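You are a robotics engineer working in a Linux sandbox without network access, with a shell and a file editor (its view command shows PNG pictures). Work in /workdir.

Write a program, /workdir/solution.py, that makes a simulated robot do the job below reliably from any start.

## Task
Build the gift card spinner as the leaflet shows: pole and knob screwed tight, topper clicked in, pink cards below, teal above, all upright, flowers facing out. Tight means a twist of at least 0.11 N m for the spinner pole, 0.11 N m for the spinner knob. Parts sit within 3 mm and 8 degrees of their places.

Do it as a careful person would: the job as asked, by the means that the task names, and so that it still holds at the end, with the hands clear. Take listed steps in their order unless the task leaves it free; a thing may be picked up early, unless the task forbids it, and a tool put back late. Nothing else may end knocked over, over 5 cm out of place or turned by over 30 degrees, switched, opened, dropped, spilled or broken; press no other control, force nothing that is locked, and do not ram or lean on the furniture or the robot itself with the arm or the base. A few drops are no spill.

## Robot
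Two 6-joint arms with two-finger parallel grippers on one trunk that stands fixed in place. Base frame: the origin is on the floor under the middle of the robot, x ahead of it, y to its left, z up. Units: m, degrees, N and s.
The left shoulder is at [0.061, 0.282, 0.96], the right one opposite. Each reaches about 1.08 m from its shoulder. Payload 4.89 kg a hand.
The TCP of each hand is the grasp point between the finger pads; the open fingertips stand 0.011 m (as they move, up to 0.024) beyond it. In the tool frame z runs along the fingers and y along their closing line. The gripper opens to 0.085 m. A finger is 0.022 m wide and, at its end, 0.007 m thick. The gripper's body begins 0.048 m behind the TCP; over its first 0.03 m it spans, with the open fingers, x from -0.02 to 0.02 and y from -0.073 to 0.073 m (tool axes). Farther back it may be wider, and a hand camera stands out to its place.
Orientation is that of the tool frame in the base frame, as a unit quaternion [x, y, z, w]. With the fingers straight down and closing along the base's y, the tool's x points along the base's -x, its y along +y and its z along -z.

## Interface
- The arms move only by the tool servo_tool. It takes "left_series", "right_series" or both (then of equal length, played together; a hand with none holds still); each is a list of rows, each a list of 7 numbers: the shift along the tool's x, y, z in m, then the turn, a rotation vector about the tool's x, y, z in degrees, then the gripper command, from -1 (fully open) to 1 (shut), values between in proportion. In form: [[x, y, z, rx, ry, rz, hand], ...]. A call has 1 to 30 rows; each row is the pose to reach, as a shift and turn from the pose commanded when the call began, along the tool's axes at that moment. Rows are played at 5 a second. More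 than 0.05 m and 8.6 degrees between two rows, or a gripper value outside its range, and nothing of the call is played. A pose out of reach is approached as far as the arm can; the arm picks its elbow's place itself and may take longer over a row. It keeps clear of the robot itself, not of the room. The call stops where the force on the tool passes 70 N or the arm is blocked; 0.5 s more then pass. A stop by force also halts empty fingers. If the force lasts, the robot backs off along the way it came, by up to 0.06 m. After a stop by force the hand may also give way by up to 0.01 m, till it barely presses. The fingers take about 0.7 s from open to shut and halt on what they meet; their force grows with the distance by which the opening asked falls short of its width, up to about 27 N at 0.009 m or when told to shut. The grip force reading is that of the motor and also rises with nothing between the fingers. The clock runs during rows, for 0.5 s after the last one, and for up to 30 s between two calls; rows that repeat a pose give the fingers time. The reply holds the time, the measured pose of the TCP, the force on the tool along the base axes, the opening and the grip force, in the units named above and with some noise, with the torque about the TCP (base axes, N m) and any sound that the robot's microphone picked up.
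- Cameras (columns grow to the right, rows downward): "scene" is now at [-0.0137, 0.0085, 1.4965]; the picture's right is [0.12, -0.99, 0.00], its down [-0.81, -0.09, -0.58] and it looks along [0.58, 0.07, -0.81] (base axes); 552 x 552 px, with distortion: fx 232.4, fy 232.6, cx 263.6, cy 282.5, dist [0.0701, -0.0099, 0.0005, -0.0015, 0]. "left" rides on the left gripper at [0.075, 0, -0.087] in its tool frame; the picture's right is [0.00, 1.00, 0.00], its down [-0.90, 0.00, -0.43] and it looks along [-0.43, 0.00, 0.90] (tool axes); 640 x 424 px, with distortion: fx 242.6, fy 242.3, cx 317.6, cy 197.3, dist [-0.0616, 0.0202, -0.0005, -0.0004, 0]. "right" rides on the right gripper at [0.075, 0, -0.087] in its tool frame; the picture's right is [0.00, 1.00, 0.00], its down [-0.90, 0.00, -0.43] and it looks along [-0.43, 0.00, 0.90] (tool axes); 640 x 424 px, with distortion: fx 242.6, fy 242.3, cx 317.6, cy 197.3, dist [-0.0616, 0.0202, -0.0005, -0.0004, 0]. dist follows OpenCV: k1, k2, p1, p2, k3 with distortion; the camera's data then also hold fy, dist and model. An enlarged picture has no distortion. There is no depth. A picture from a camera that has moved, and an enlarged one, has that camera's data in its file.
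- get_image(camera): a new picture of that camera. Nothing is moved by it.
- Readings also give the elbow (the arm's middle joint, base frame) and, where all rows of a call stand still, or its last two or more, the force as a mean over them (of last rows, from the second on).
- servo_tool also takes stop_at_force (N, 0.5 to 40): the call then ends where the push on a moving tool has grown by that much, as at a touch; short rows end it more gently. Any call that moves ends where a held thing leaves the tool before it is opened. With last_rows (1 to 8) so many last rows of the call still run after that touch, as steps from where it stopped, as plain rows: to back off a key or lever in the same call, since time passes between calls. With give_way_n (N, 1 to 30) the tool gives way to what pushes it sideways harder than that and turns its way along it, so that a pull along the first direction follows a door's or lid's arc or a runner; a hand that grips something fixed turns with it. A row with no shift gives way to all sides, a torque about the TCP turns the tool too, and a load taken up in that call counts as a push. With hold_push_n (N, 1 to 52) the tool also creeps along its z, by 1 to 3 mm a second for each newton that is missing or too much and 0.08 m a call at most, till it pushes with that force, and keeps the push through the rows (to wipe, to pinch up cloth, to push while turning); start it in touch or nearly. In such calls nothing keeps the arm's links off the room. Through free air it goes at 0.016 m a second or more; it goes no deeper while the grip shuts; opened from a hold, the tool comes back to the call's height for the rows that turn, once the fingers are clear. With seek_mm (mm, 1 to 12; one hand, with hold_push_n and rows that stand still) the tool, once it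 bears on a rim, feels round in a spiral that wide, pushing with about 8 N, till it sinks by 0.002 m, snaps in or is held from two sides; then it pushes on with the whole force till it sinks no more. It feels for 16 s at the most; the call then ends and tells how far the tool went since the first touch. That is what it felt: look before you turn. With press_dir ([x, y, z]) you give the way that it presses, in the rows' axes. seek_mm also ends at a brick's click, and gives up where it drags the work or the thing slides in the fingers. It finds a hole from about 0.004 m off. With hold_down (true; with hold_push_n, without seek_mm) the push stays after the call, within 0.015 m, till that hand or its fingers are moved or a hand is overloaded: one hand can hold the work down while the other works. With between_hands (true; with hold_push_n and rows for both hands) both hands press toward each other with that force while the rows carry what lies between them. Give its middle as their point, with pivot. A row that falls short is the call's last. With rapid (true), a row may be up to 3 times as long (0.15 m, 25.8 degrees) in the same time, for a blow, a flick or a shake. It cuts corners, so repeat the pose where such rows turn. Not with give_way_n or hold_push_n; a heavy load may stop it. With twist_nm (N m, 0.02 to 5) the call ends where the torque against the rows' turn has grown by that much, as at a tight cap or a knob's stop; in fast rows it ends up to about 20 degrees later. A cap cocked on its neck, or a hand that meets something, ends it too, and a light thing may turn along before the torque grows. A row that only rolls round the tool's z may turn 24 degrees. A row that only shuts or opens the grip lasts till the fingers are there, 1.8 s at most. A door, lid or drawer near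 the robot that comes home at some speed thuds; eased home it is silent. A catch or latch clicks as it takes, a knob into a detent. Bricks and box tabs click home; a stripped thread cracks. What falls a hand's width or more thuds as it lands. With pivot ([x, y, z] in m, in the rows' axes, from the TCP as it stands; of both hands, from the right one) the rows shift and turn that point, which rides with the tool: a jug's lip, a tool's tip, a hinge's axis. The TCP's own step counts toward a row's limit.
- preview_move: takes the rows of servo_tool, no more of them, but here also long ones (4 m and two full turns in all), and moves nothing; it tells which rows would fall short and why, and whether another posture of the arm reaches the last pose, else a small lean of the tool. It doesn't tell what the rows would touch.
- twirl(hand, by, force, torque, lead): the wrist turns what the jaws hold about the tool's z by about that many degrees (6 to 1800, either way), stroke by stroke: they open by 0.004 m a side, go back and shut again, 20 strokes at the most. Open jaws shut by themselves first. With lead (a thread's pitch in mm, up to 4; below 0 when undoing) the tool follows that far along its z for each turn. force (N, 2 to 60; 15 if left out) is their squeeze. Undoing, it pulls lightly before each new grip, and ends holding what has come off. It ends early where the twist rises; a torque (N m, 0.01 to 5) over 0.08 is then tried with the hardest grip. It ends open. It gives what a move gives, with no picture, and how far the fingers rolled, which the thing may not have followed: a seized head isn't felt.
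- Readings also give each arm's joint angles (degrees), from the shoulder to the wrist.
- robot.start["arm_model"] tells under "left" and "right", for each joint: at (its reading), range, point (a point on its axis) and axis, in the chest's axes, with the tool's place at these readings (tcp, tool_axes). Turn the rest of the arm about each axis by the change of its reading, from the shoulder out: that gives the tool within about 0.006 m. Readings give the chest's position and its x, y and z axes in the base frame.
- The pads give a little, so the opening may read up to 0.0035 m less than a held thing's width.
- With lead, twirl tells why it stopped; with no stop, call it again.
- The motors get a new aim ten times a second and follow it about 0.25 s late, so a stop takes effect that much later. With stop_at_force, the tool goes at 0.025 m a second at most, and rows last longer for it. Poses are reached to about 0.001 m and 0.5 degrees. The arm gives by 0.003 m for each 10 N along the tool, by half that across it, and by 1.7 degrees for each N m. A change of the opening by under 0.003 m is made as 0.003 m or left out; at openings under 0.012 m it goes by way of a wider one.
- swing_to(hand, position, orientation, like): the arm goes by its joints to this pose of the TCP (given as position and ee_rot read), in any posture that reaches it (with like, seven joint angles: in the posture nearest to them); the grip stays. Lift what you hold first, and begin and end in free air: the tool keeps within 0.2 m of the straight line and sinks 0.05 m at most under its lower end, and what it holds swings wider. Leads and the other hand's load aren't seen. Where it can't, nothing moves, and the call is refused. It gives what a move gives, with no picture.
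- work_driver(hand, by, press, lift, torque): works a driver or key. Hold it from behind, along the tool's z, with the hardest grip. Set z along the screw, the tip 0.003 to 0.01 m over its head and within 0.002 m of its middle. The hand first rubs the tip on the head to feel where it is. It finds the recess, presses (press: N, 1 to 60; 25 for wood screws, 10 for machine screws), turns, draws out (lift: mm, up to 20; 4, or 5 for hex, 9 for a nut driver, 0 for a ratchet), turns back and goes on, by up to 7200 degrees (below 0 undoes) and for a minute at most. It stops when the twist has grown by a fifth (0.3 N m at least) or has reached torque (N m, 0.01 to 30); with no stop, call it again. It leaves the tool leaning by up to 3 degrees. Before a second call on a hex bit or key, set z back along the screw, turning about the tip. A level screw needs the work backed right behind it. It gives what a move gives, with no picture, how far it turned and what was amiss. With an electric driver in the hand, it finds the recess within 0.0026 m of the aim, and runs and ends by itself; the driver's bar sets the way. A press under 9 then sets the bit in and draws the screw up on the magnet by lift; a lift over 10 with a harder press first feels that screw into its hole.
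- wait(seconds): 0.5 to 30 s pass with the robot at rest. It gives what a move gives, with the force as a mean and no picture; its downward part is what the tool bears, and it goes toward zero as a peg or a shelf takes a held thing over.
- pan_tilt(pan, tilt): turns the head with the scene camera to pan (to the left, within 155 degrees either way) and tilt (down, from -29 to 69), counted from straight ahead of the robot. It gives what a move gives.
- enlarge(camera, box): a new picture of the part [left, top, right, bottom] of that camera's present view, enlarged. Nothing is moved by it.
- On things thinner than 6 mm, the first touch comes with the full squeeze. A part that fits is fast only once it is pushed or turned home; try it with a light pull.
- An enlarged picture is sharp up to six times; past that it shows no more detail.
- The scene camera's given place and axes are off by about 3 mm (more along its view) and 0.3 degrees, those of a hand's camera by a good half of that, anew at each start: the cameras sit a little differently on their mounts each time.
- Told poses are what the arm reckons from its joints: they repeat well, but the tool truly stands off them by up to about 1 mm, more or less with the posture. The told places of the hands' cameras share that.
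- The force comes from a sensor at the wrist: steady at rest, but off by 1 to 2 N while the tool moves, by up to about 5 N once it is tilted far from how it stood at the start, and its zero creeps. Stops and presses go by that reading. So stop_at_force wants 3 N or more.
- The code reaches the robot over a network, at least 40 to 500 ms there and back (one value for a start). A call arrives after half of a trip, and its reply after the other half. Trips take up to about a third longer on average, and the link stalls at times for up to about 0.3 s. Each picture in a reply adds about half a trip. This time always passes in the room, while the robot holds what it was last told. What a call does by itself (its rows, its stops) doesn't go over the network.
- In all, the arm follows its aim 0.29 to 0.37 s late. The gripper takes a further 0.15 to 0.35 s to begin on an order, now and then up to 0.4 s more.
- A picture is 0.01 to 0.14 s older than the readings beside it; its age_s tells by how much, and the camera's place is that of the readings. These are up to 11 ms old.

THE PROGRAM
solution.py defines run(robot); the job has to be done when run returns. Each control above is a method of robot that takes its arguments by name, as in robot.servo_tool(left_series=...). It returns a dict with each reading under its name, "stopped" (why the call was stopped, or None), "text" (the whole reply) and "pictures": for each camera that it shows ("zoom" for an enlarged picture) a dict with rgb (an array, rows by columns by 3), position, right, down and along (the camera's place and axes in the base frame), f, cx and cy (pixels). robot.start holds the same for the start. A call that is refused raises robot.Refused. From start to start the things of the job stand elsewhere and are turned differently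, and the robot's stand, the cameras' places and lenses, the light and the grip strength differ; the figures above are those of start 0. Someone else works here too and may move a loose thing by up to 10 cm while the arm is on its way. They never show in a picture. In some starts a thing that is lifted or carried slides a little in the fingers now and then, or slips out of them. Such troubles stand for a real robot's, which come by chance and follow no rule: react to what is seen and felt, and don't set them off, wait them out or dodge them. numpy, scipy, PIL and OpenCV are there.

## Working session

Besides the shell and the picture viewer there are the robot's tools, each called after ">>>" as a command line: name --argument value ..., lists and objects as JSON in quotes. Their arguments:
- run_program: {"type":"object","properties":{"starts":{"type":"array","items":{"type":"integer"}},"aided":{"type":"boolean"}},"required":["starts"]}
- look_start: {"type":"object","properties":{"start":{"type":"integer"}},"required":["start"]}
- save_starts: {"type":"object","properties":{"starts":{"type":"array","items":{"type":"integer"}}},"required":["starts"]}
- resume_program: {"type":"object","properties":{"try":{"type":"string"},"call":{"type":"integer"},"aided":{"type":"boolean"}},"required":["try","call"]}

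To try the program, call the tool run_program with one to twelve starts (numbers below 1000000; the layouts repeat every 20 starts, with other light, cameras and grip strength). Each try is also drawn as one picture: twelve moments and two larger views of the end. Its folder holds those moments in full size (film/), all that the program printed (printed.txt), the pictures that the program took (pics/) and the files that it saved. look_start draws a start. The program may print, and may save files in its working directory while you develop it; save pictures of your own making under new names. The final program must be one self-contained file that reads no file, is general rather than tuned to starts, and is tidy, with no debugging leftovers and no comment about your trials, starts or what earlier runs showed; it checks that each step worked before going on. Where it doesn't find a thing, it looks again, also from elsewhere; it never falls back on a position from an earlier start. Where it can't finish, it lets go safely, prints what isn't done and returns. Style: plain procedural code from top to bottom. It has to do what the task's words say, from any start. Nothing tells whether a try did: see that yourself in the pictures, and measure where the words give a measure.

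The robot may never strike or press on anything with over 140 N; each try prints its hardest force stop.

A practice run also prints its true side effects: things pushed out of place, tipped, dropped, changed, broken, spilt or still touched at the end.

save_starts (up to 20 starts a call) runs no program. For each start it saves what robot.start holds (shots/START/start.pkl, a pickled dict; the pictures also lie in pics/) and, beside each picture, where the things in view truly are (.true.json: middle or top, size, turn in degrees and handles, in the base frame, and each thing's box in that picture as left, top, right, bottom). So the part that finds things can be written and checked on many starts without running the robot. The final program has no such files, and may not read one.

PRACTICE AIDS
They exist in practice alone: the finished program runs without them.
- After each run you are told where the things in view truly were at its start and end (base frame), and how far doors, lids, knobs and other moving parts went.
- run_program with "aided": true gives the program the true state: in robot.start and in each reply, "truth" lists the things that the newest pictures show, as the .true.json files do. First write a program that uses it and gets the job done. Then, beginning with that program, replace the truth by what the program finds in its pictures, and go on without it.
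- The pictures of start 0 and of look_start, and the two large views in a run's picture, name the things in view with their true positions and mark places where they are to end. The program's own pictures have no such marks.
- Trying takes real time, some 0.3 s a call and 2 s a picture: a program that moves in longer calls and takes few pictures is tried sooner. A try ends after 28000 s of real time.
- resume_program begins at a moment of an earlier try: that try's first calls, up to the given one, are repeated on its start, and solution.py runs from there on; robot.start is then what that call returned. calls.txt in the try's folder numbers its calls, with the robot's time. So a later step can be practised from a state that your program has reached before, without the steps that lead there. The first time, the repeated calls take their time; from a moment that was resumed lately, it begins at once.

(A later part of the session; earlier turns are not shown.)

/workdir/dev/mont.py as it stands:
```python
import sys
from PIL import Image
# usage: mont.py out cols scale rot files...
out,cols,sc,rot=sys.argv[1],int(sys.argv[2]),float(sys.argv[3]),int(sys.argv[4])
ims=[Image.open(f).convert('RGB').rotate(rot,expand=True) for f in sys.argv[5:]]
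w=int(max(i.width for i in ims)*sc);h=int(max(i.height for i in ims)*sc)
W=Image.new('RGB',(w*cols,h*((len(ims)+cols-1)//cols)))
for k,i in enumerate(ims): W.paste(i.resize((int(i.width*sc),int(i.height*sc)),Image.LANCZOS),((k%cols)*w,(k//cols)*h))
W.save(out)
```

>>> run_program --starts '[1,3,4,5,7,9,10,11,12,14,16,18]' --aided true

```text
start 1: the program ran to its end; ended at 29 s after 16 calls; force stops 0; side effects: none; picture: runs/010_start1/film.png
truly, at the start (base frame, m): spinner foot middle [0.833, 0.112, 0.777], turned -103.0 degrees; bearing ring middle [0.551, 0.21, 0.746], turned -149.0 degrees; card carousel middle [0.684, 0.322, 0.757], turned 71.0 degrees; gift card pack middle [0.621, 0.47, 0.786], turned -73.0 degrees; gift card pack middle [0.71, 0.497, 0.786], turned -73.0 degrees; gift card pack middle [0.771, -0.241, 0.786], turned -56.0 degrees; gift card pack middle [0.809, -0.215, 0.786], turned -56.0 degrees; card carousel middle [0.647, 0.079, 0.757], turned -63.0 degrees; gift card pack middle [0.666, 0.484, 0.786], turned -73.0 degrees; gift card pack middle [0.754, 0.51, 0.786], turned -73.0 degrees; gift card pack middle [0.732, -0.266, 0.786], turned -56.0 degrees; gift card pack middle [0.847, -0.19, 0.786], turned -56.0 degrees; spinner pole middle [0.775, -0.01, 0.803], turned -64.0 degrees; spinner knob middle [0.66, 0.199, 0.754], turned -131.0 degrees; price topper middle [0.594, -0.066, 0.746], turned 69.0 degrees; slotted card holder middle [0.688, 0.49, 0.752], turned -73.0 degrees
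truly, at the end (base frame, m): spinner foot middle [0.833, 0.112, 0.777], turned -103.0 degrees; bearing ring middle [0.551, 0.21, 0.746], turned -149.0 degrees; card carousel middle [0.684, 0.322, 0.757], turned 71.0 degrees; gift card pack middle [0.621, 0.47, 0.786], turned -73.0 degrees; gift card pack middle [0.71, 0.497, 0.786], turned -73.0 degrees; gift card pack middle [0.771, -0.241, 0.786], turned -56.0 degrees; gift card pack middle [0.809, -0.215, 0.786], turned -56.0 degrees; card carousel middle [0.647, 0.079, 0.757], turned -63.0 degrees; gift card pack middle [0.666, 0.484, 0.786], turned -73.0 degrees; gift card pack middle [0.754, 0.51, 0.786], turned -73.0 degrees; gift card pack middle [0.732, -0.266, 0.786], turned -56.0 degrees; gift card pack middle [0.847, -0.19, 0.786], turned -56.0 degrees; spinner pole middle [0.775, -0.01, 0.803], turned -64.0 degrees; spinner knob middle [0.66, 0.199, 0.754], turned -131.0 degrees; price topper middle [0.594, -0.066, 0.746], turned 69.0 degrees; slotted card holder middle [0.688, 0.49, 0.752], turned -73.0 degrees

start 3: the program ran to its end; ended at 29 s after 16 calls; force stops 0; side effects: none; picture: runs/010_start3/film.png
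truly, at the start (base frame, m): spinner foot middle [0.873, -0.063, 0.777], turned -3.0 degrees; bearing ring middle [0.954, 0.201, 0.746], turned -4.0 degrees; card carousel middle [0.757, 0.14, 0.757], turned 113.0 degrees; gift card pack middle [0.725, 0.343, 0.786], turned -80.0 degrees; gift card pack middle [0.816, 0.359, 0.786], turned -80.0 degrees; gift card pack middle [0.755, -0.357, 0.786], turned -107.0 degrees; gift card pack middle [0.799, -0.371, 0.786], turned -107.0 degrees; card carousel middle [0.669, -0.053, 0.757], turned 146.0 degrees; gift card pack middle [0.771, 0.351, 0.786], turned -80.0 degrees; gift card pack middle [0.861, 0.367, 0.786], turned -80.0 degrees; gift card pack middle [0.711, -0.343, 0.786], turned -107.0 degrees; gift card pack middle [0.843, -0.384, 0.786], turned -107.0 degrees; spinner pole middle [0.766, -0.204, 0.803], turned -97.0 degrees; spinner knob middle [0.612, 0.363, 0.754], turned 25.0 degrees; price topper middle [0.615, -0.312, 0.746], turned 161.0 degrees; slotted card holder middle [0.793, 0.355, 0.752], turned -80.0 degrees
truly, at the end (base frame, m): spinner foot middle [0.873, -0.063, 0.777], turned -3.0 degrees; bearing ring middle [0.954, 0.201, 0.746], turned -4.0 degrees; card carousel middle [0.757, 0.14, 0.757], turned 113.0 degrees; gift card pack middle [0.725, 0.343, 0.786], turned -80.0 degrees; gift card pack middle [0.816, 0.359, 0.786], turned -80.0 degrees; gift card pack middle [0.755, -0.357, 0.786], turned -107.0 degrees; gift card pack middle [0.799, -0.371, 0.786], turned -107.0 degrees; card carousel middle [0.669, -0.053, 0.757], turned 146.0 degrees; gift card pack middle [0.771, 0.351, 0.786], turned -80.0 degrees; gift card pack middle [0.861, 0.367, 0.786], turned -80.0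 degrees; gift card pack middle [0.711, -0.343, 0.786], turned -107.0 degrees; gift card pack middle [0.843, -0.384, 0.786], turned -107.0 degrees; spinner pole middle [0.766, -0.204, 0.803], turned -97.0 degrees; spinner knob middle [0.612, 0.363, 0.754], turned 25.0 degrees; price topper middle [0.615, -0.312, 0.746], turned 161.0 degrees

start 4: the program ran to its end; ended at 30 s after 16 calls; force stops 0; side effects: none; picture: runs/010_start4/film.png
truly, at the start (base frame, m): spinner foot middle [0.785, -0.083, 0.777], turned -90.0 degrees; bearing ring middle [0.902, -0.05, 0.746], turned 156.0 degrees; card carousel middle [0.705, 0.096, 0.757], turned 3.0 degrees; gift card pack middle [0.699, 0.229, 0.786], turned -72.0 degrees; gift card pack middle [0.786, 0.258, 0.786], turned -72.0 degrees; gift card pack middle [0.849, -0.443, 0.786], turned -87.0 degrees; gift card pack middle [0.895, -0.44, 0.786], turned -87.0 degrees; card carousel middle [0.686, -0.261, 0.757], turned 107.0 degrees; gift card pack middle [0.743, 0.244, 0.786], turned -72.0 degrees; gift card pack middle [0.83, 0.273, 0.786], turned -72.0 degrees; gift card pack middle [0.803, -0.445, 0.786], turned -87.0 degrees; gift card pack middle [0.941, -0.437, 0.786], turned -87.0 degrees; spinner pole middle [0.84, -0.202, 0.803], turned -89.0 degrees; spinner knob middle [0.94, 0.231, 0.754], turned 2.0 degrees; price topper middle [0.919, -0.124, 0.746], turned -87.0 degrees; slotted card holder middle [0.872, -0.441, 0.752], turned -87.0 degrees
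truly, at the end (base frame, m): spinner foot middle [0.785, -0.083, 0.777], turned -90.0 degrees; bearing ring middle [0.902, -0.05, 0.746], turned 156.0 degrees; card carousel middle [0.705, 0.096, 0.757], turned 3.0 degrees; gift card pack middle [0.699, 0.229, 0.786], turned -72.0 degrees; gift card pack middle [0.786, 0.258, 0.786], turned -72.0 degrees; gift card pack middle [0.849, -0.443, 0.786], turned -87.0 degrees; gift card pack middle [0.895, -0.44, 0.786], turned -87.0 degrees; card carousel middle [0.686, -0.261, 0.757], turned 107.0 degrees; gift card pack middle [0.743, 0.244, 0.786], turned -72.0 degrees; gift card pack middle [0.83, 0.273, 0.786], turned -72.0 degrees; gift card pack middle [0.803, -0.445, 0.786], turned -87.0 degrees; gift card pack middle [0.941, -0.437, 0.786], turned -87.0 degrees; spinner pole middle [0.84, -0.202, 0.803], turned -89.0 degrees; spinner knob middle [0.94, 0.231, 0.754], turned 2.0 degrees; price topper middle [0.919, -0.124, 0.746], turned -87.0 degrees

start 5: the program ran to its end; ended at 28 s after 16 calls; force stops 0; side effects: none; picture: runs/010_start5/film.png
truly, at the start (base frame, m): spinner foot middle [0.577, -0.114, 0.777], turned -1.0 degrees; bearing ring middle [0.773, 0.211, 0.746], turned -94.0 degrees; card carousel middle [0.628, 0.101, 0.757], turned -74.0 degrees; gift card pack middle [0.57, 0.265, 0.786], turned -59.0 degrees; gift card pack middle [0.649, 0.312, 0.786], turned -59.0 degrees; gift card pack middle [0.714, -0.47, 0.786], turned -63.0 degrees; gift card pack middle [0.755, -0.449, 0.786], turned -63.0 degrees; card carousel middle [0.595, -0.299, 0.757], turned -87.0 degrees; gift card pack middle [0.61, 0.289, 0.786], turned -59.0 degrees; gift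 card pack middle [0.689, 0.335, 0.786], turned -59.0 degrees; gift card pack middle [0.673, -0.491, 0.786], turned -63.0 degrees; gift card pack middle [0.796, -0.428, 0.786], turned -63.0 degrees; spinner pole middle [0.692, -0.289, 0.803], turned -117.0 degrees; spinner knob middle [0.728, -0.223, 0.754], turned -13.0 degrees; price topper middle [0.835, -0.199, 0.746], turned -108.0 degrees; slotted card holder middle [0.63, 0.3, 0.752], turned -59.0 degrees
truly, at the end (base frame, m): spinner foot middle [0.577, -0.114, 0.777], turned -1.0 degrees; bearing ring middle [0.773, 0.211, 0.746], turned -94.0 degrees; card carousel middle [0.628, 0.101, 0.757], turned -74.0 degrees; gift card pack middle [0.57, 0.265, 0.786], turned -59.0 degrees; gift card pack middle [0.649, 0.312, 0.786], turned -59.0 degrees; gift card pack middle [0.714, -0.47, 0.786], turned -63.0 degrees; gift card pack middle [0.755, -0.449, 0.786], turned -63.0 degrees; card carousel middle [0.595, -0.299, 0.757], turned -87.0 degrees; gift card pack middle [0.61, 0.289, 0.786], turned -59.0 degrees; gift card pack middle [0.689, 0.335, 0.786], turned -59.0 degrees; gift card pack middle [0.673, -0.491, 0.786], turned -63.0 degrees; gift card pack middle [0.796, -0.428, 0.786], turned -63.0 degrees; spinner pole middle [0.692, -0.289, 0.803], turned -117.0 degrees; spinner knob middle [0.728, -0.223, 0.754], turned -13.0 degrees; price topper middle [0.835, -0.199, 0.746], turned -108.0 degrees; slotted card holder middle [0.63, 0.3, 0.752], turned -59.0 degrees

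start 7: the program ran to its end; ended at 28 s after 16 calls; force stops 0; side effects: none; picture: runs/010_start7/film.png
truly, at the start (base frame, m): spinner foot middle [0.685, -0.021, 0.777], turned -16.0 degrees; bearing ring middle [0.958, 0.168, 0.746], turned 115.0 degrees; card carousel middle [0.855, 0.154, 0.757], turned -86.0 degrees; gift card pack middle [0.576, 0.308, 0.786], turned -67.0 degrees; gift card pack middle [0.661, 0.345, 0.786], turned -67.0 degrees; gift card pack middle [0.628, -0.381, 0.786], turned -103.0 degrees; gift card pack middle [0.672, -0.391, 0.786], turned -103.0 degrees; card carousel middle [0.618, -0.202, 0.757], turned -82.0 degrees; gift card pack middle [0.619, 0.327, 0.786], turned -67.0 degrees; gift card pack middle [0.703, 0.363, 0.786], turned -67.0 degrees; gift card pack middle [0.583, -0.37, 0.786], turned -103.0 degrees; gift card pack middle [0.717, -0.402, 0.786], turned -103.0 degrees; spinner pole middle [0.719, -0.232, 0.803], turned -62.0 degrees; spinner knob middle [0.552, 0.005, 0.754], turned 46.0 degrees; price topper middle [0.805, -0.346, 0.746], turned 129.0 degrees; slotted card holder middle [0.64, 0.336, 0.752], turned -67.0 degrees
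truly, at the end (base frame, m): spinner foot middle [0.685, -0.021, 0.777], turned -16.0 degrees; bearing ring middle [0.958, 0.168, 0.746], turned 115.0 degrees; card carousel middle [0.855, 0.154, 0.757], turned -86.0 degrees; gift card pack middle [0.576, 0.308, 0.786], turned -67.0 degrees; gift card pack middle [0.661, 0.345, 0.786], turned -67.0 degrees; gift card pack middle [0.628, -0.381, 0.786], turned -103.0 degrees; gift card pack middle [0.672, -0.391, 0.786], turned -103.0 degrees; card carousel middle [0.618, -0.202, 0.757], turned -82.0 degrees; gift card pack middle [0.619, 0.327, 0.786], turned -67.0 degrees; gift card pack middle [0.703, 0.363, 0.786], turned -67.0 degrees; gift card pack middle [0.583, -0.37, 0.786], turned -103.0 degrees; gift card pack middle [0.717, -0.402, 0.786], turned -103.0 degrees; spinner pole middle [0.719, -0.232, 0.803], turned -62.0 degrees; spinner knob middle [0.552, 0.005, 0.754], turned 46.0 degrees; price topper middle [0.805, -0.346, 0.746], turned 129.0 degrees; slotted card holder middle [0.65, -0.386, 0.752], turned -103.0 degrees

start 9: the program ran to its end; ended at 31 s after 16 calls; force stops 0; side effects: none; picture: runs/010_start9/film.png
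truly, at the start (base frame, m): spinner foot middle [0.767, -0.037, 0.777], turned 39.0 degrees; bearing ring middle [0.695, 0.17, 0.746], turned -22.0 degrees; card carousel middle [0.568, 0.084, 0.757], turned 176.0 degrees; gift card pack middle [0.55, 0.249, 0.786], turned -74.0 degrees; gift card pack middle [0.639, 0.273, 0.786], turned -74.0 degrees; gift card pack middle [0.659, -0.461, 0.786], turned -97.0 degrees; gift card pack middle [0.704, -0.466, 0.786], turned -97.0 degrees; card carousel middle [0.567, -0.237, 0.757], turned -88.0 degrees; gift card pack middle [0.594, 0.261, 0.786], turned -74.0 degrees; gift card pack middle [0.683, 0.286, 0.786], turned -74.0 degrees; gift card pack middle [0.613, -0.455, 0.786], turned -97.0 degrees; gift card pack middle [0.75, -0.472, 0.786], turned -97.0 degrees; spinner pole middle [0.774, -0.175, 0.803], turned -84.0 degrees; spinner knob middle [0.747, 0.113, 0.754], turned -145.0 degrees; price topper middle [0.695, -0.29, 0.746], turned -158.0 degrees; sign block middle [0.78, -0.305, 0.751], turned -90.0 degrees
truly, at the end (base frame, m): spinner foot middle [0.767, -0.037, 0.777], turned 39.0 degrees; bearing ring middle [0.695, 0.17, 0.746], turned -22.0 degrees; card carousel middle [0.568, 0.084, 0.757], turned 176.0 degrees; gift card pack middle [0.55, 0.249, 0.786], turned -74.0 degrees; gift card pack middle [0.639, 0.273, 0.786], turned -74.0 degrees; gift card pack middle [0.659, -0.461, 0.786], turned -97.0 degrees; gift card pack middle [0.704, -0.466, 0.786], turned -97.0 degrees; card carousel middle [0.567, -0.237, 0.757], turned -88.0 degrees; gift card pack middle [0.594, 0.261, 0.786], turned -74.0 degrees; gift card pack middle [0.683, 0.286, 0.786], turned -74.0 degrees; gift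 card pack middle [0.613, -0.455, 0.786], turned -97.0 degrees; gift card pack middle [0.75, -0.472, 0.786], turned -97.0 degrees; spinner pole middle [0.774, -0.175, 0.803], turned -84.0 degrees; spinner knob middle [0.747, 0.113, 0.754], turned -145.0 degrees; price topper middle [0.695, -0.29, 0.746], turned -158.0 degrees; slotted card holder middle [0.682, -0.463, 0.752], turned -97.0 degrees

start 10: the program ran to its end; ended at 29 s after 16 calls; force stops 0; side effects: none; picture: runs/010_start10/film.png
truly, at the start (base frame, m): spinner foot middle [0.892, 0.086, 0.777], turned 86.0 degrees; bearing ring middle [0.997, 0.324, 0.746], turned -159.0 degrees; card carousel middle [0.718, 0.089, 0.757], turned 75.0 degrees; gift card pack middle [0.74, 0.303, 0.786], turned -101.0 degrees; gift card pack middle [0.831, 0.286, 0.786], turned -101.0 degrees; gift card pack middle [0.713, -0.391, 0.786], turned -112.0 degrees; gift card pack middle [0.755, -0.409, 0.786], turned -112.0 degrees; card carousel middle [0.768, -0.102, 0.757], turned 54.0 degrees; gift card pack middle [0.786, 0.295, 0.786], turned -101.0 degrees; gift card pack middle [0.876, 0.278, 0.786], turned -101.0 degrees; gift card pack middle [0.67, -0.374, 0.786], turned -112.0 degrees; gift card pack middle [0.798, -0.426, 0.786], turned -112.0 degrees; spinner pole middle [0.896, -0.088, 0.803], turned -111.0 degrees; spinner knob middle [0.671, 0.239, 0.754], turned -49.0 degrees; price topper middle [0.949, -0.169, 0.746], turned -159.0 degrees; slotted card holder middle [0.808, 0.291, 0.752], turned -101.0 degrees
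truly, at the end (base frame, m): spinner foot middle [0.892, 0.086, 0.777], turned 86.0 degrees; bearing ring middle [0.997, 0.324, 0.746], turned -159.0 degrees; card carousel middle [0.718, 0.089, 0.757], turned 75.0 degrees; gift card pack middle [0.74, 0.303, 0.786], turned -101.0 degrees; gift card pack middle [0.831, 0.286, 0.786], turned -101.0 degrees; gift card pack middle [0.713, -0.391, 0.786], turned -112.0 degrees; gift card pack middle [0.755, -0.409, 0.786], turned -112.0 degrees; card carousel middle [0.768, -0.102, 0.757], turned 54.0 degrees; gift card pack middle [0.786, 0.295, 0.786], turned -101.0 degrees; gift card pack middle [0.876, 0.278, 0.786], turned -101.0 degrees; gift card pack middle [0.67, -0.374, 0.786], turned -112.0 degrees; gift card pack middle [0.798, -0.426, 0.786], turned -112.0 degrees; spinner pole middle [0.896, -0.088, 0.803], turned -111.0 degrees; spinner knob middle [0.671, 0.239, 0.754], turned -49.0 degrees; price topper middle [0.949, -0.169, 0.746], turned -159.0 degrees

start 11: the program ran to its end; ended at 32 s after 16 calls; force stops 0; side effects: none; picture: runs/010_start11/film.png
truly, at the start (base frame, m): spinner foot middle [0.782, 0.077, 0.777], turned -89.0 degrees; bearing ring middle [0.92, 0.379, 0.746], turned -31.0 degrees; card carousel middle [0.712, 0.241, 0.757], turned -94.0 degrees; gift card pack middle [0.637, 0.382, 0.786], turned -65.0 degrees; gift card pack middle [0.72, 0.421, 0.786], turned -65.0 degrees; gift card pack middle [0.855, -0.292, 0.786], turned -115.0 degrees; gift card pack middle [0.897, -0.311, 0.786], turned -115.0 degrees; card carousel middle [0.776, -0.113, 0.757], turned 177.0 degrees; gift card pack middle [0.679, 0.402, 0.786], turned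 -65.0 degrees; gift card pack middle [0.762, 0.44, 0.786], turned -65.0 degrees; gift card pack middle [0.813, -0.273, 0.786], turned -115.0 degrees; gift card pack middle [0.939, -0.33, 0.786], turned -115.0 degrees; spinner pole middle [0.917, 0.026, 0.803], turned -67.0 degrees; spinner knob middle [0.97, 0.47, 0.754], turned -131.0 degrees; price topper middle [0.855, 0.213, 0.746], turned -159.0 degrees; slotted card holder middle [0.7, 0.411, 0.752], turned -65.0 degrees
truly, at the end (base frame, m): spinner foot middle [0.782, 0.077, 0.777], turned -89.0 degrees; bearing ring middle [0.92, 0.379, 0.746], turned -31.0 degrees; card carousel middle [0.712, 0.241, 0.757], turned -94.0 degrees; gift card pack middle [0.637, 0.382, 0.786], turned -65.0 degrees; gift card pack middle [0.72, 0.421, 0.786], turned -65.0 degrees; gift card pack middle [0.855, -0.292, 0.786], turned -115.0 degrees; gift card pack middle [0.897, -0.311, 0.786], turned -115.0 degrees; card carousel middle [0.776, -0.113, 0.757], turned 177.0 degrees; gift card pack middle [0.679, 0.402, 0.786], turned -65.0 degrees; gift card pack middle [0.762, 0.44, 0.786], turned -65.0 degrees; gift card pack middle [0.813, -0.273, 0.786], turned -115.0 degrees; gift card pack middle [0.939, -0.33, 0.786], turned -115.0 degrees; spinner pole middle [0.917, 0.026, 0.803], turned -67.0 degrees; spinner knob middle [0.97, 0.47, 0.754], turned -131.0 degrees; price topper middle [0.855, 0.213, 0.746], turned -159.0 degrees; slotted card holder middle [0.7, 0.411, 0.752], turned -65.0 degrees

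start 12: the program ran to its end; ended at 32 s after 16 calls; force stops 0; side effects: none; picture: runs/010_start12/film.png
truly, at the start (base frame, m): spinner foot middle [0.69, -0.046, 0.777], turned 86.0 degrees; bearing ring middle [0.845, -0.012, 0.746], turned 36.0 degrees; card carousel middle [0.653, 0.13, 0.757], turned 172.0 degrees; gift card pack middle [0.784, 0.289, 0.786], turned -124.0 degrees; gift card pack middle [0.86, 0.237, 0.786], turned -124.0 degrees; gift card pack middle [0.682, -0.457, 0.786], turned -66.0 degrees; gift card pack middle [0.724, -0.438, 0.786], turned -66.0 degrees; card carousel middle [0.727, -0.276, 0.757], turned -82.0 degrees; gift card pack middle [0.822, 0.263, 0.786], turned -124.0 degrees; gift card pack middle [0.898, 0.211, 0.786], turned -124.0 degrees; gift card pack middle [0.64, -0.476, 0.786], turned -66.0 degrees; gift card pack middle [0.766, -0.419, 0.786], turned -66.0 degrees; spinner pole middle [0.941, -0.157, 0.803], turned -106.0 degrees; spinner knob middle [0.927, 0.033, 0.754], turned -128.0 degrees; price topper middle [0.868, -0.097, 0.746], turned 24.0 degrees; slotted card holder middle [0.841, 0.25, 0.752], turned -124.0 degrees
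truly, at the end (base frame, m): spinner foot middle [0.69, -0.046, 0.777], turned 86.0 degrees; bearing ring middle [0.845, -0.012, 0.746], turned 36.0 degrees; card carousel middle [0.653, 0.13, 0.757], turned 172.0 degrees; gift card pack middle [0.784, 0.289, 0.786], turned -124.0 degrees; gift card pack middle [0.86, 0.237, 0.786], turned -124.0 degrees; gift card pack middle [0.682, -0.457, 0.786], turned -66.0 degrees; gift card pack middle [0.724, -0.438, 0.786], turned -66.0 degrees; card carousel middle [0.727, -0.276, 0.757], turned -82.0 degrees; gift card pack middle [0.822, 0.263, 0.786], turned -124.0 degrees; gift card pack middle [0.898, 0.211, 0.786], turned -124.0 degrees; gift card pack middle [0.64, -0.476, 0.786], turned -66.0 degrees; gift card pack middle [0.766, -0.419, 0.786], turned -66.0 degrees; spinner pole middle [0.941, -0.157, 0.803], turned -106.0 degrees; spinner knob middle [0.927, 0.033, 0.754], turned -128.0 degrees; price topper middle [0.868, -0.097, 0.746], turned 24.0 degrees; slotted card holder middle [0.703, -0.447, 0.752], turned -66.0 degrees

start 14: the program ran to its end; ended at 29 s after 16 calls; force stops 0; side effects: none; picture: runs/010_start14/film.png
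truly, at the start (base frame, m): spinner foot middle [0.69, -0.03, 0.777], turned -90.0 degrees; bearing ring middle [0.865, 0.051, 0.746], turned 156.0 degrees; card carousel middle [0.54, -0.008, 0.757], turned -1.0 degrees; gift card pack middle [0.536, 0.301, 0.786], turned -66.0 degrees; gift card pack middle [0.621, 0.338, 0.786], turned -66.0 degrees; gift card pack middle [0.586, -0.376, 0.786], turned -52.0 degrees; gift card pack middle [0.622, -0.347, 0.786], turned -52.0 degrees; card carousel middle [0.601, -0.196, 0.757], turned 174.0 degrees; gift card pack middle [0.578, 0.32, 0.786], turned -66.0 degrees; gift card pack middle [0.663, 0.357, 0.786], turned -66.0 degrees; gift card pack middle [0.55, -0.404, 0.786], turned -52.0 degrees; gift card pack middle [0.658, -0.319, 0.786], turned -52.0 degrees; spinner pole middle [0.764, -0.188, 0.803], turned -72.0 degrees; spinner knob middle [0.742, 0.136, 0.754], turned 176.0 degrees; price topper middle [0.826, -0.102, 0.746], turned 36.0 degrees; slotted card holder middle [0.6, 0.329, 0.752], turned -66.0 degrees
truly, at the end (base frame, m): spinner foot middle [0.69, -0.03, 0.777], turned -90.0 degrees; bearing ring middle [0.865, 0.051, 0.746], turned 156.0 degrees; card carousel middle [0.54, -0.008, 0.757], turned -1.0 degrees; gift card pack middle [0.536, 0.301, 0.786], turned -66.0 degrees; gift card pack middle [0.621, 0.338, 0.786], turned -66.0 degrees; gift card pack middle [0.586, -0.376, 0.786], turned -52.0 degrees; gift card pack middle [0.622, -0.347, 0.786], turned -52.0 degrees; card carousel middle [0.601, -0.196, 0.757], turned 174.0 degrees; gift card pack middle [0.578, 0.32, 0.786], turned -66.0 degrees; gift card pack middle [0.663, 0.357, 0.786], turned -66.0 degrees; gift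 card pack middle [0.55, -0.404, 0.786], turned -52.0 degrees; gift card pack middle [0.658, -0.319, 0.786], turned -52.0 degrees; spinner pole middle [0.764, -0.188, 0.803], turned -72.0 degrees; spinner knob middle [0.742, 0.136, 0.754], turned 176.0 degrees; price topper middle [0.826, -0.102, 0.746], turned 36.0 degrees; slotted card holder middle [0.604, -0.362, 0.752], turned -52.0 degrees

start 16: the program ran to its end; ended at 32 s after 16 calls; force stops 0; side effects: none; picture: runs/010_start16/film.png
truly, at the start (base frame, m): spinner foot middle [0.77, 0.001, 0.777], turned -18.0 degrees; bearing ring middle [0.611, -0.076, 0.746], turned 7.0 degrees; card carousel middle [0.566, 0.065, 0.757], turned 24.0 degrees; gift card pack middle [0.547, 0.338, 0.786], turned -103.0 degrees; gift card pack middle [0.636, 0.318, 0.786], turned -103.0 degrees; gift card pack middle [0.674, -0.362, 0.786], turned -93.0 degrees; gift card pack middle [0.719, -0.364, 0.786], turned -93.0 degrees; card carousel middle [0.569, -0.196, 0.757], turned -51.0 degrees; gift card pack middle [0.592, 0.328, 0.786], turned -103.0 degrees; gift card pack middle [0.681, 0.308, 0.786], turned -103.0 degrees; gift card pack middle [0.628, -0.359, 0.786], turned -93.0 degrees; gift card pack middle [0.765, -0.367, 0.786], turned -93.0 degrees; spinner pole middle [0.697, -0.183, 0.803], turned -115.0 degrees; spinner knob middle [0.902, 0.161, 0.754], turned 96.0 degrees; price topper middle [0.546, -0.445, 0.746], turned -159.0 degrees; slotted card holder middle [0.614, 0.323, 0.752], turned -103.0 degrees
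truly, at the end (base frame, m): spinner foot middle [0.77, 0.001, 0.777], turned -18.0 degrees; bearing ring middle [0.611, -0.076, 0.746], turned 7.0 degrees; card carousel middle [0.566, 0.065, 0.757], turned 24.0 degrees; gift card pack middle [0.547, 0.338, 0.786], turned -103.0 degrees; gift card pack middle [0.636, 0.318, 0.786], turned -103.0 degrees; gift card pack middle [0.674, -0.362, 0.786], turned -93.0 degrees; gift card pack middle [0.719, -0.364, 0.786], turned -93.0 degrees; card carousel middle [0.569, -0.196, 0.757], turned -51.0 degrees; gift card pack middle [0.592, 0.328, 0.786], turned -103.0 degrees; gift card pack middle [0.681, 0.308, 0.786], turned -103.0 degrees; gift card pack middle [0.628, -0.359, 0.786], turned -93.0 degrees; gift card pack middle [0.765, -0.367, 0.786], turned -93.0 degrees; spinner pole middle [0.697, -0.183, 0.803], turned -115.0 degrees; spinner knob middle [0.902, 0.161, 0.754], turned 96.0 degrees; price topper middle [0.546, -0.445, 0.746], turned -159.0 degrees; slotted card holder middle [0.614, 0.323, 0.752], turned -103.0 degrees

start 18: the program ran to its end; ended at 25 s after 16 calls; force stops 0; side effects: none; picture: runs/010_start18/film.png
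truly, at the start (base frame, m): spinner foot middle [0.834, 0.08, 0.777], turned -8.0 degrees; bearing ring middle [0.907, -0.079, 0.746], turned 81.0 degrees; card carousel middle [0.656, 0.005, 0.757], turned 99.0 degrees; gift card pack middle [0.558, 0.354, 0.786], turned -89.0 degrees; gift card pack middle [0.65, 0.356, 0.786], turned -89.0 degrees; gift card pack middle [0.771, -0.314, 0.786], turned -105.0 degrees; gift card pack middle [0.815, -0.326, 0.786], turned -105.0 degrees; card carousel middle [0.684, -0.16, 0.757], turned 177.0 degrees; gift card pack middle [0.604, 0.355, 0.786], turned -89.0 degrees; gift card pack middle [0.696, 0.356, 0.786], turned -89.0 degrees; gift card pack middle [0.726, -0.303, 0.786], turned -105.0 degrees; gift card pack middle [0.86, -0.338, 0.786], turned -105.0 degrees; spinner pole middle [0.8, -0.111, 0.803], turned -67.0 degrees; spinner knob middle [0.906, 0.251, 0.754], turned 144.0 degrees; price topper middle [0.602, -0.308, 0.746], turned 164.0 degrees; slotted card holder middle [0.627, 0.355, 0.752], turned -89.0 degrees
truly, at the end (base frame, m): spinner foot middle [0.834, 0.08, 0.777], turned -8.0 degrees; bearing ring middle [0.907, -0.079, 0.746], turned 81.0 degrees; card carousel middle [0.656, 0.005, 0.757], turned 99.0 degrees; gift card pack middle [0.558, 0.354, 0.786], turned -89.0 degrees; gift card pack middle [0.65, 0.356, 0.786], turned -89.0 degrees; gift card pack middle [0.771, -0.314, 0.786], turned -105.0 degrees; gift card pack middle [0.815, -0.326, 0.786], turned -105.0 degrees; card carousel middle [0.684, -0.16, 0.757], turned 177.0 degrees; gift card pack middle [0.604, 0.355, 0.786], turned -89.0 degrees; gift card pack middle [0.696, 0.356, 0.786], turned -89.0 degrees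; gift card pack middle [0.726, -0.303, 0.786], turned -105.0 degrees; gift card pack middle [0.86, -0.338, 0.786], turned -105.0 degrees; spinner pole middle [0.8, -0.111, 0.803], turned -67.0 degrees; spinner knob middle [0.906, 0.251, 0.754], turned 144.0 degrees; price topper middle [0.602, -0.308, 0.746], turned 164.0 degrees; slotted card holder middle [0.627, 0.355, 0.752], turned -89.0 degrees
```

```bash
cd /workdir; python3 dev/mont.py m.png 4 0.72 180 runs/010_start{1,3,4,5,7,9,10,11}/sv_left2.png runs/010_start{12,14,16,18}/sv_right1.png runs/010_start{12,14,16,18}/sv_left0.png
```

```text
(no output)
```

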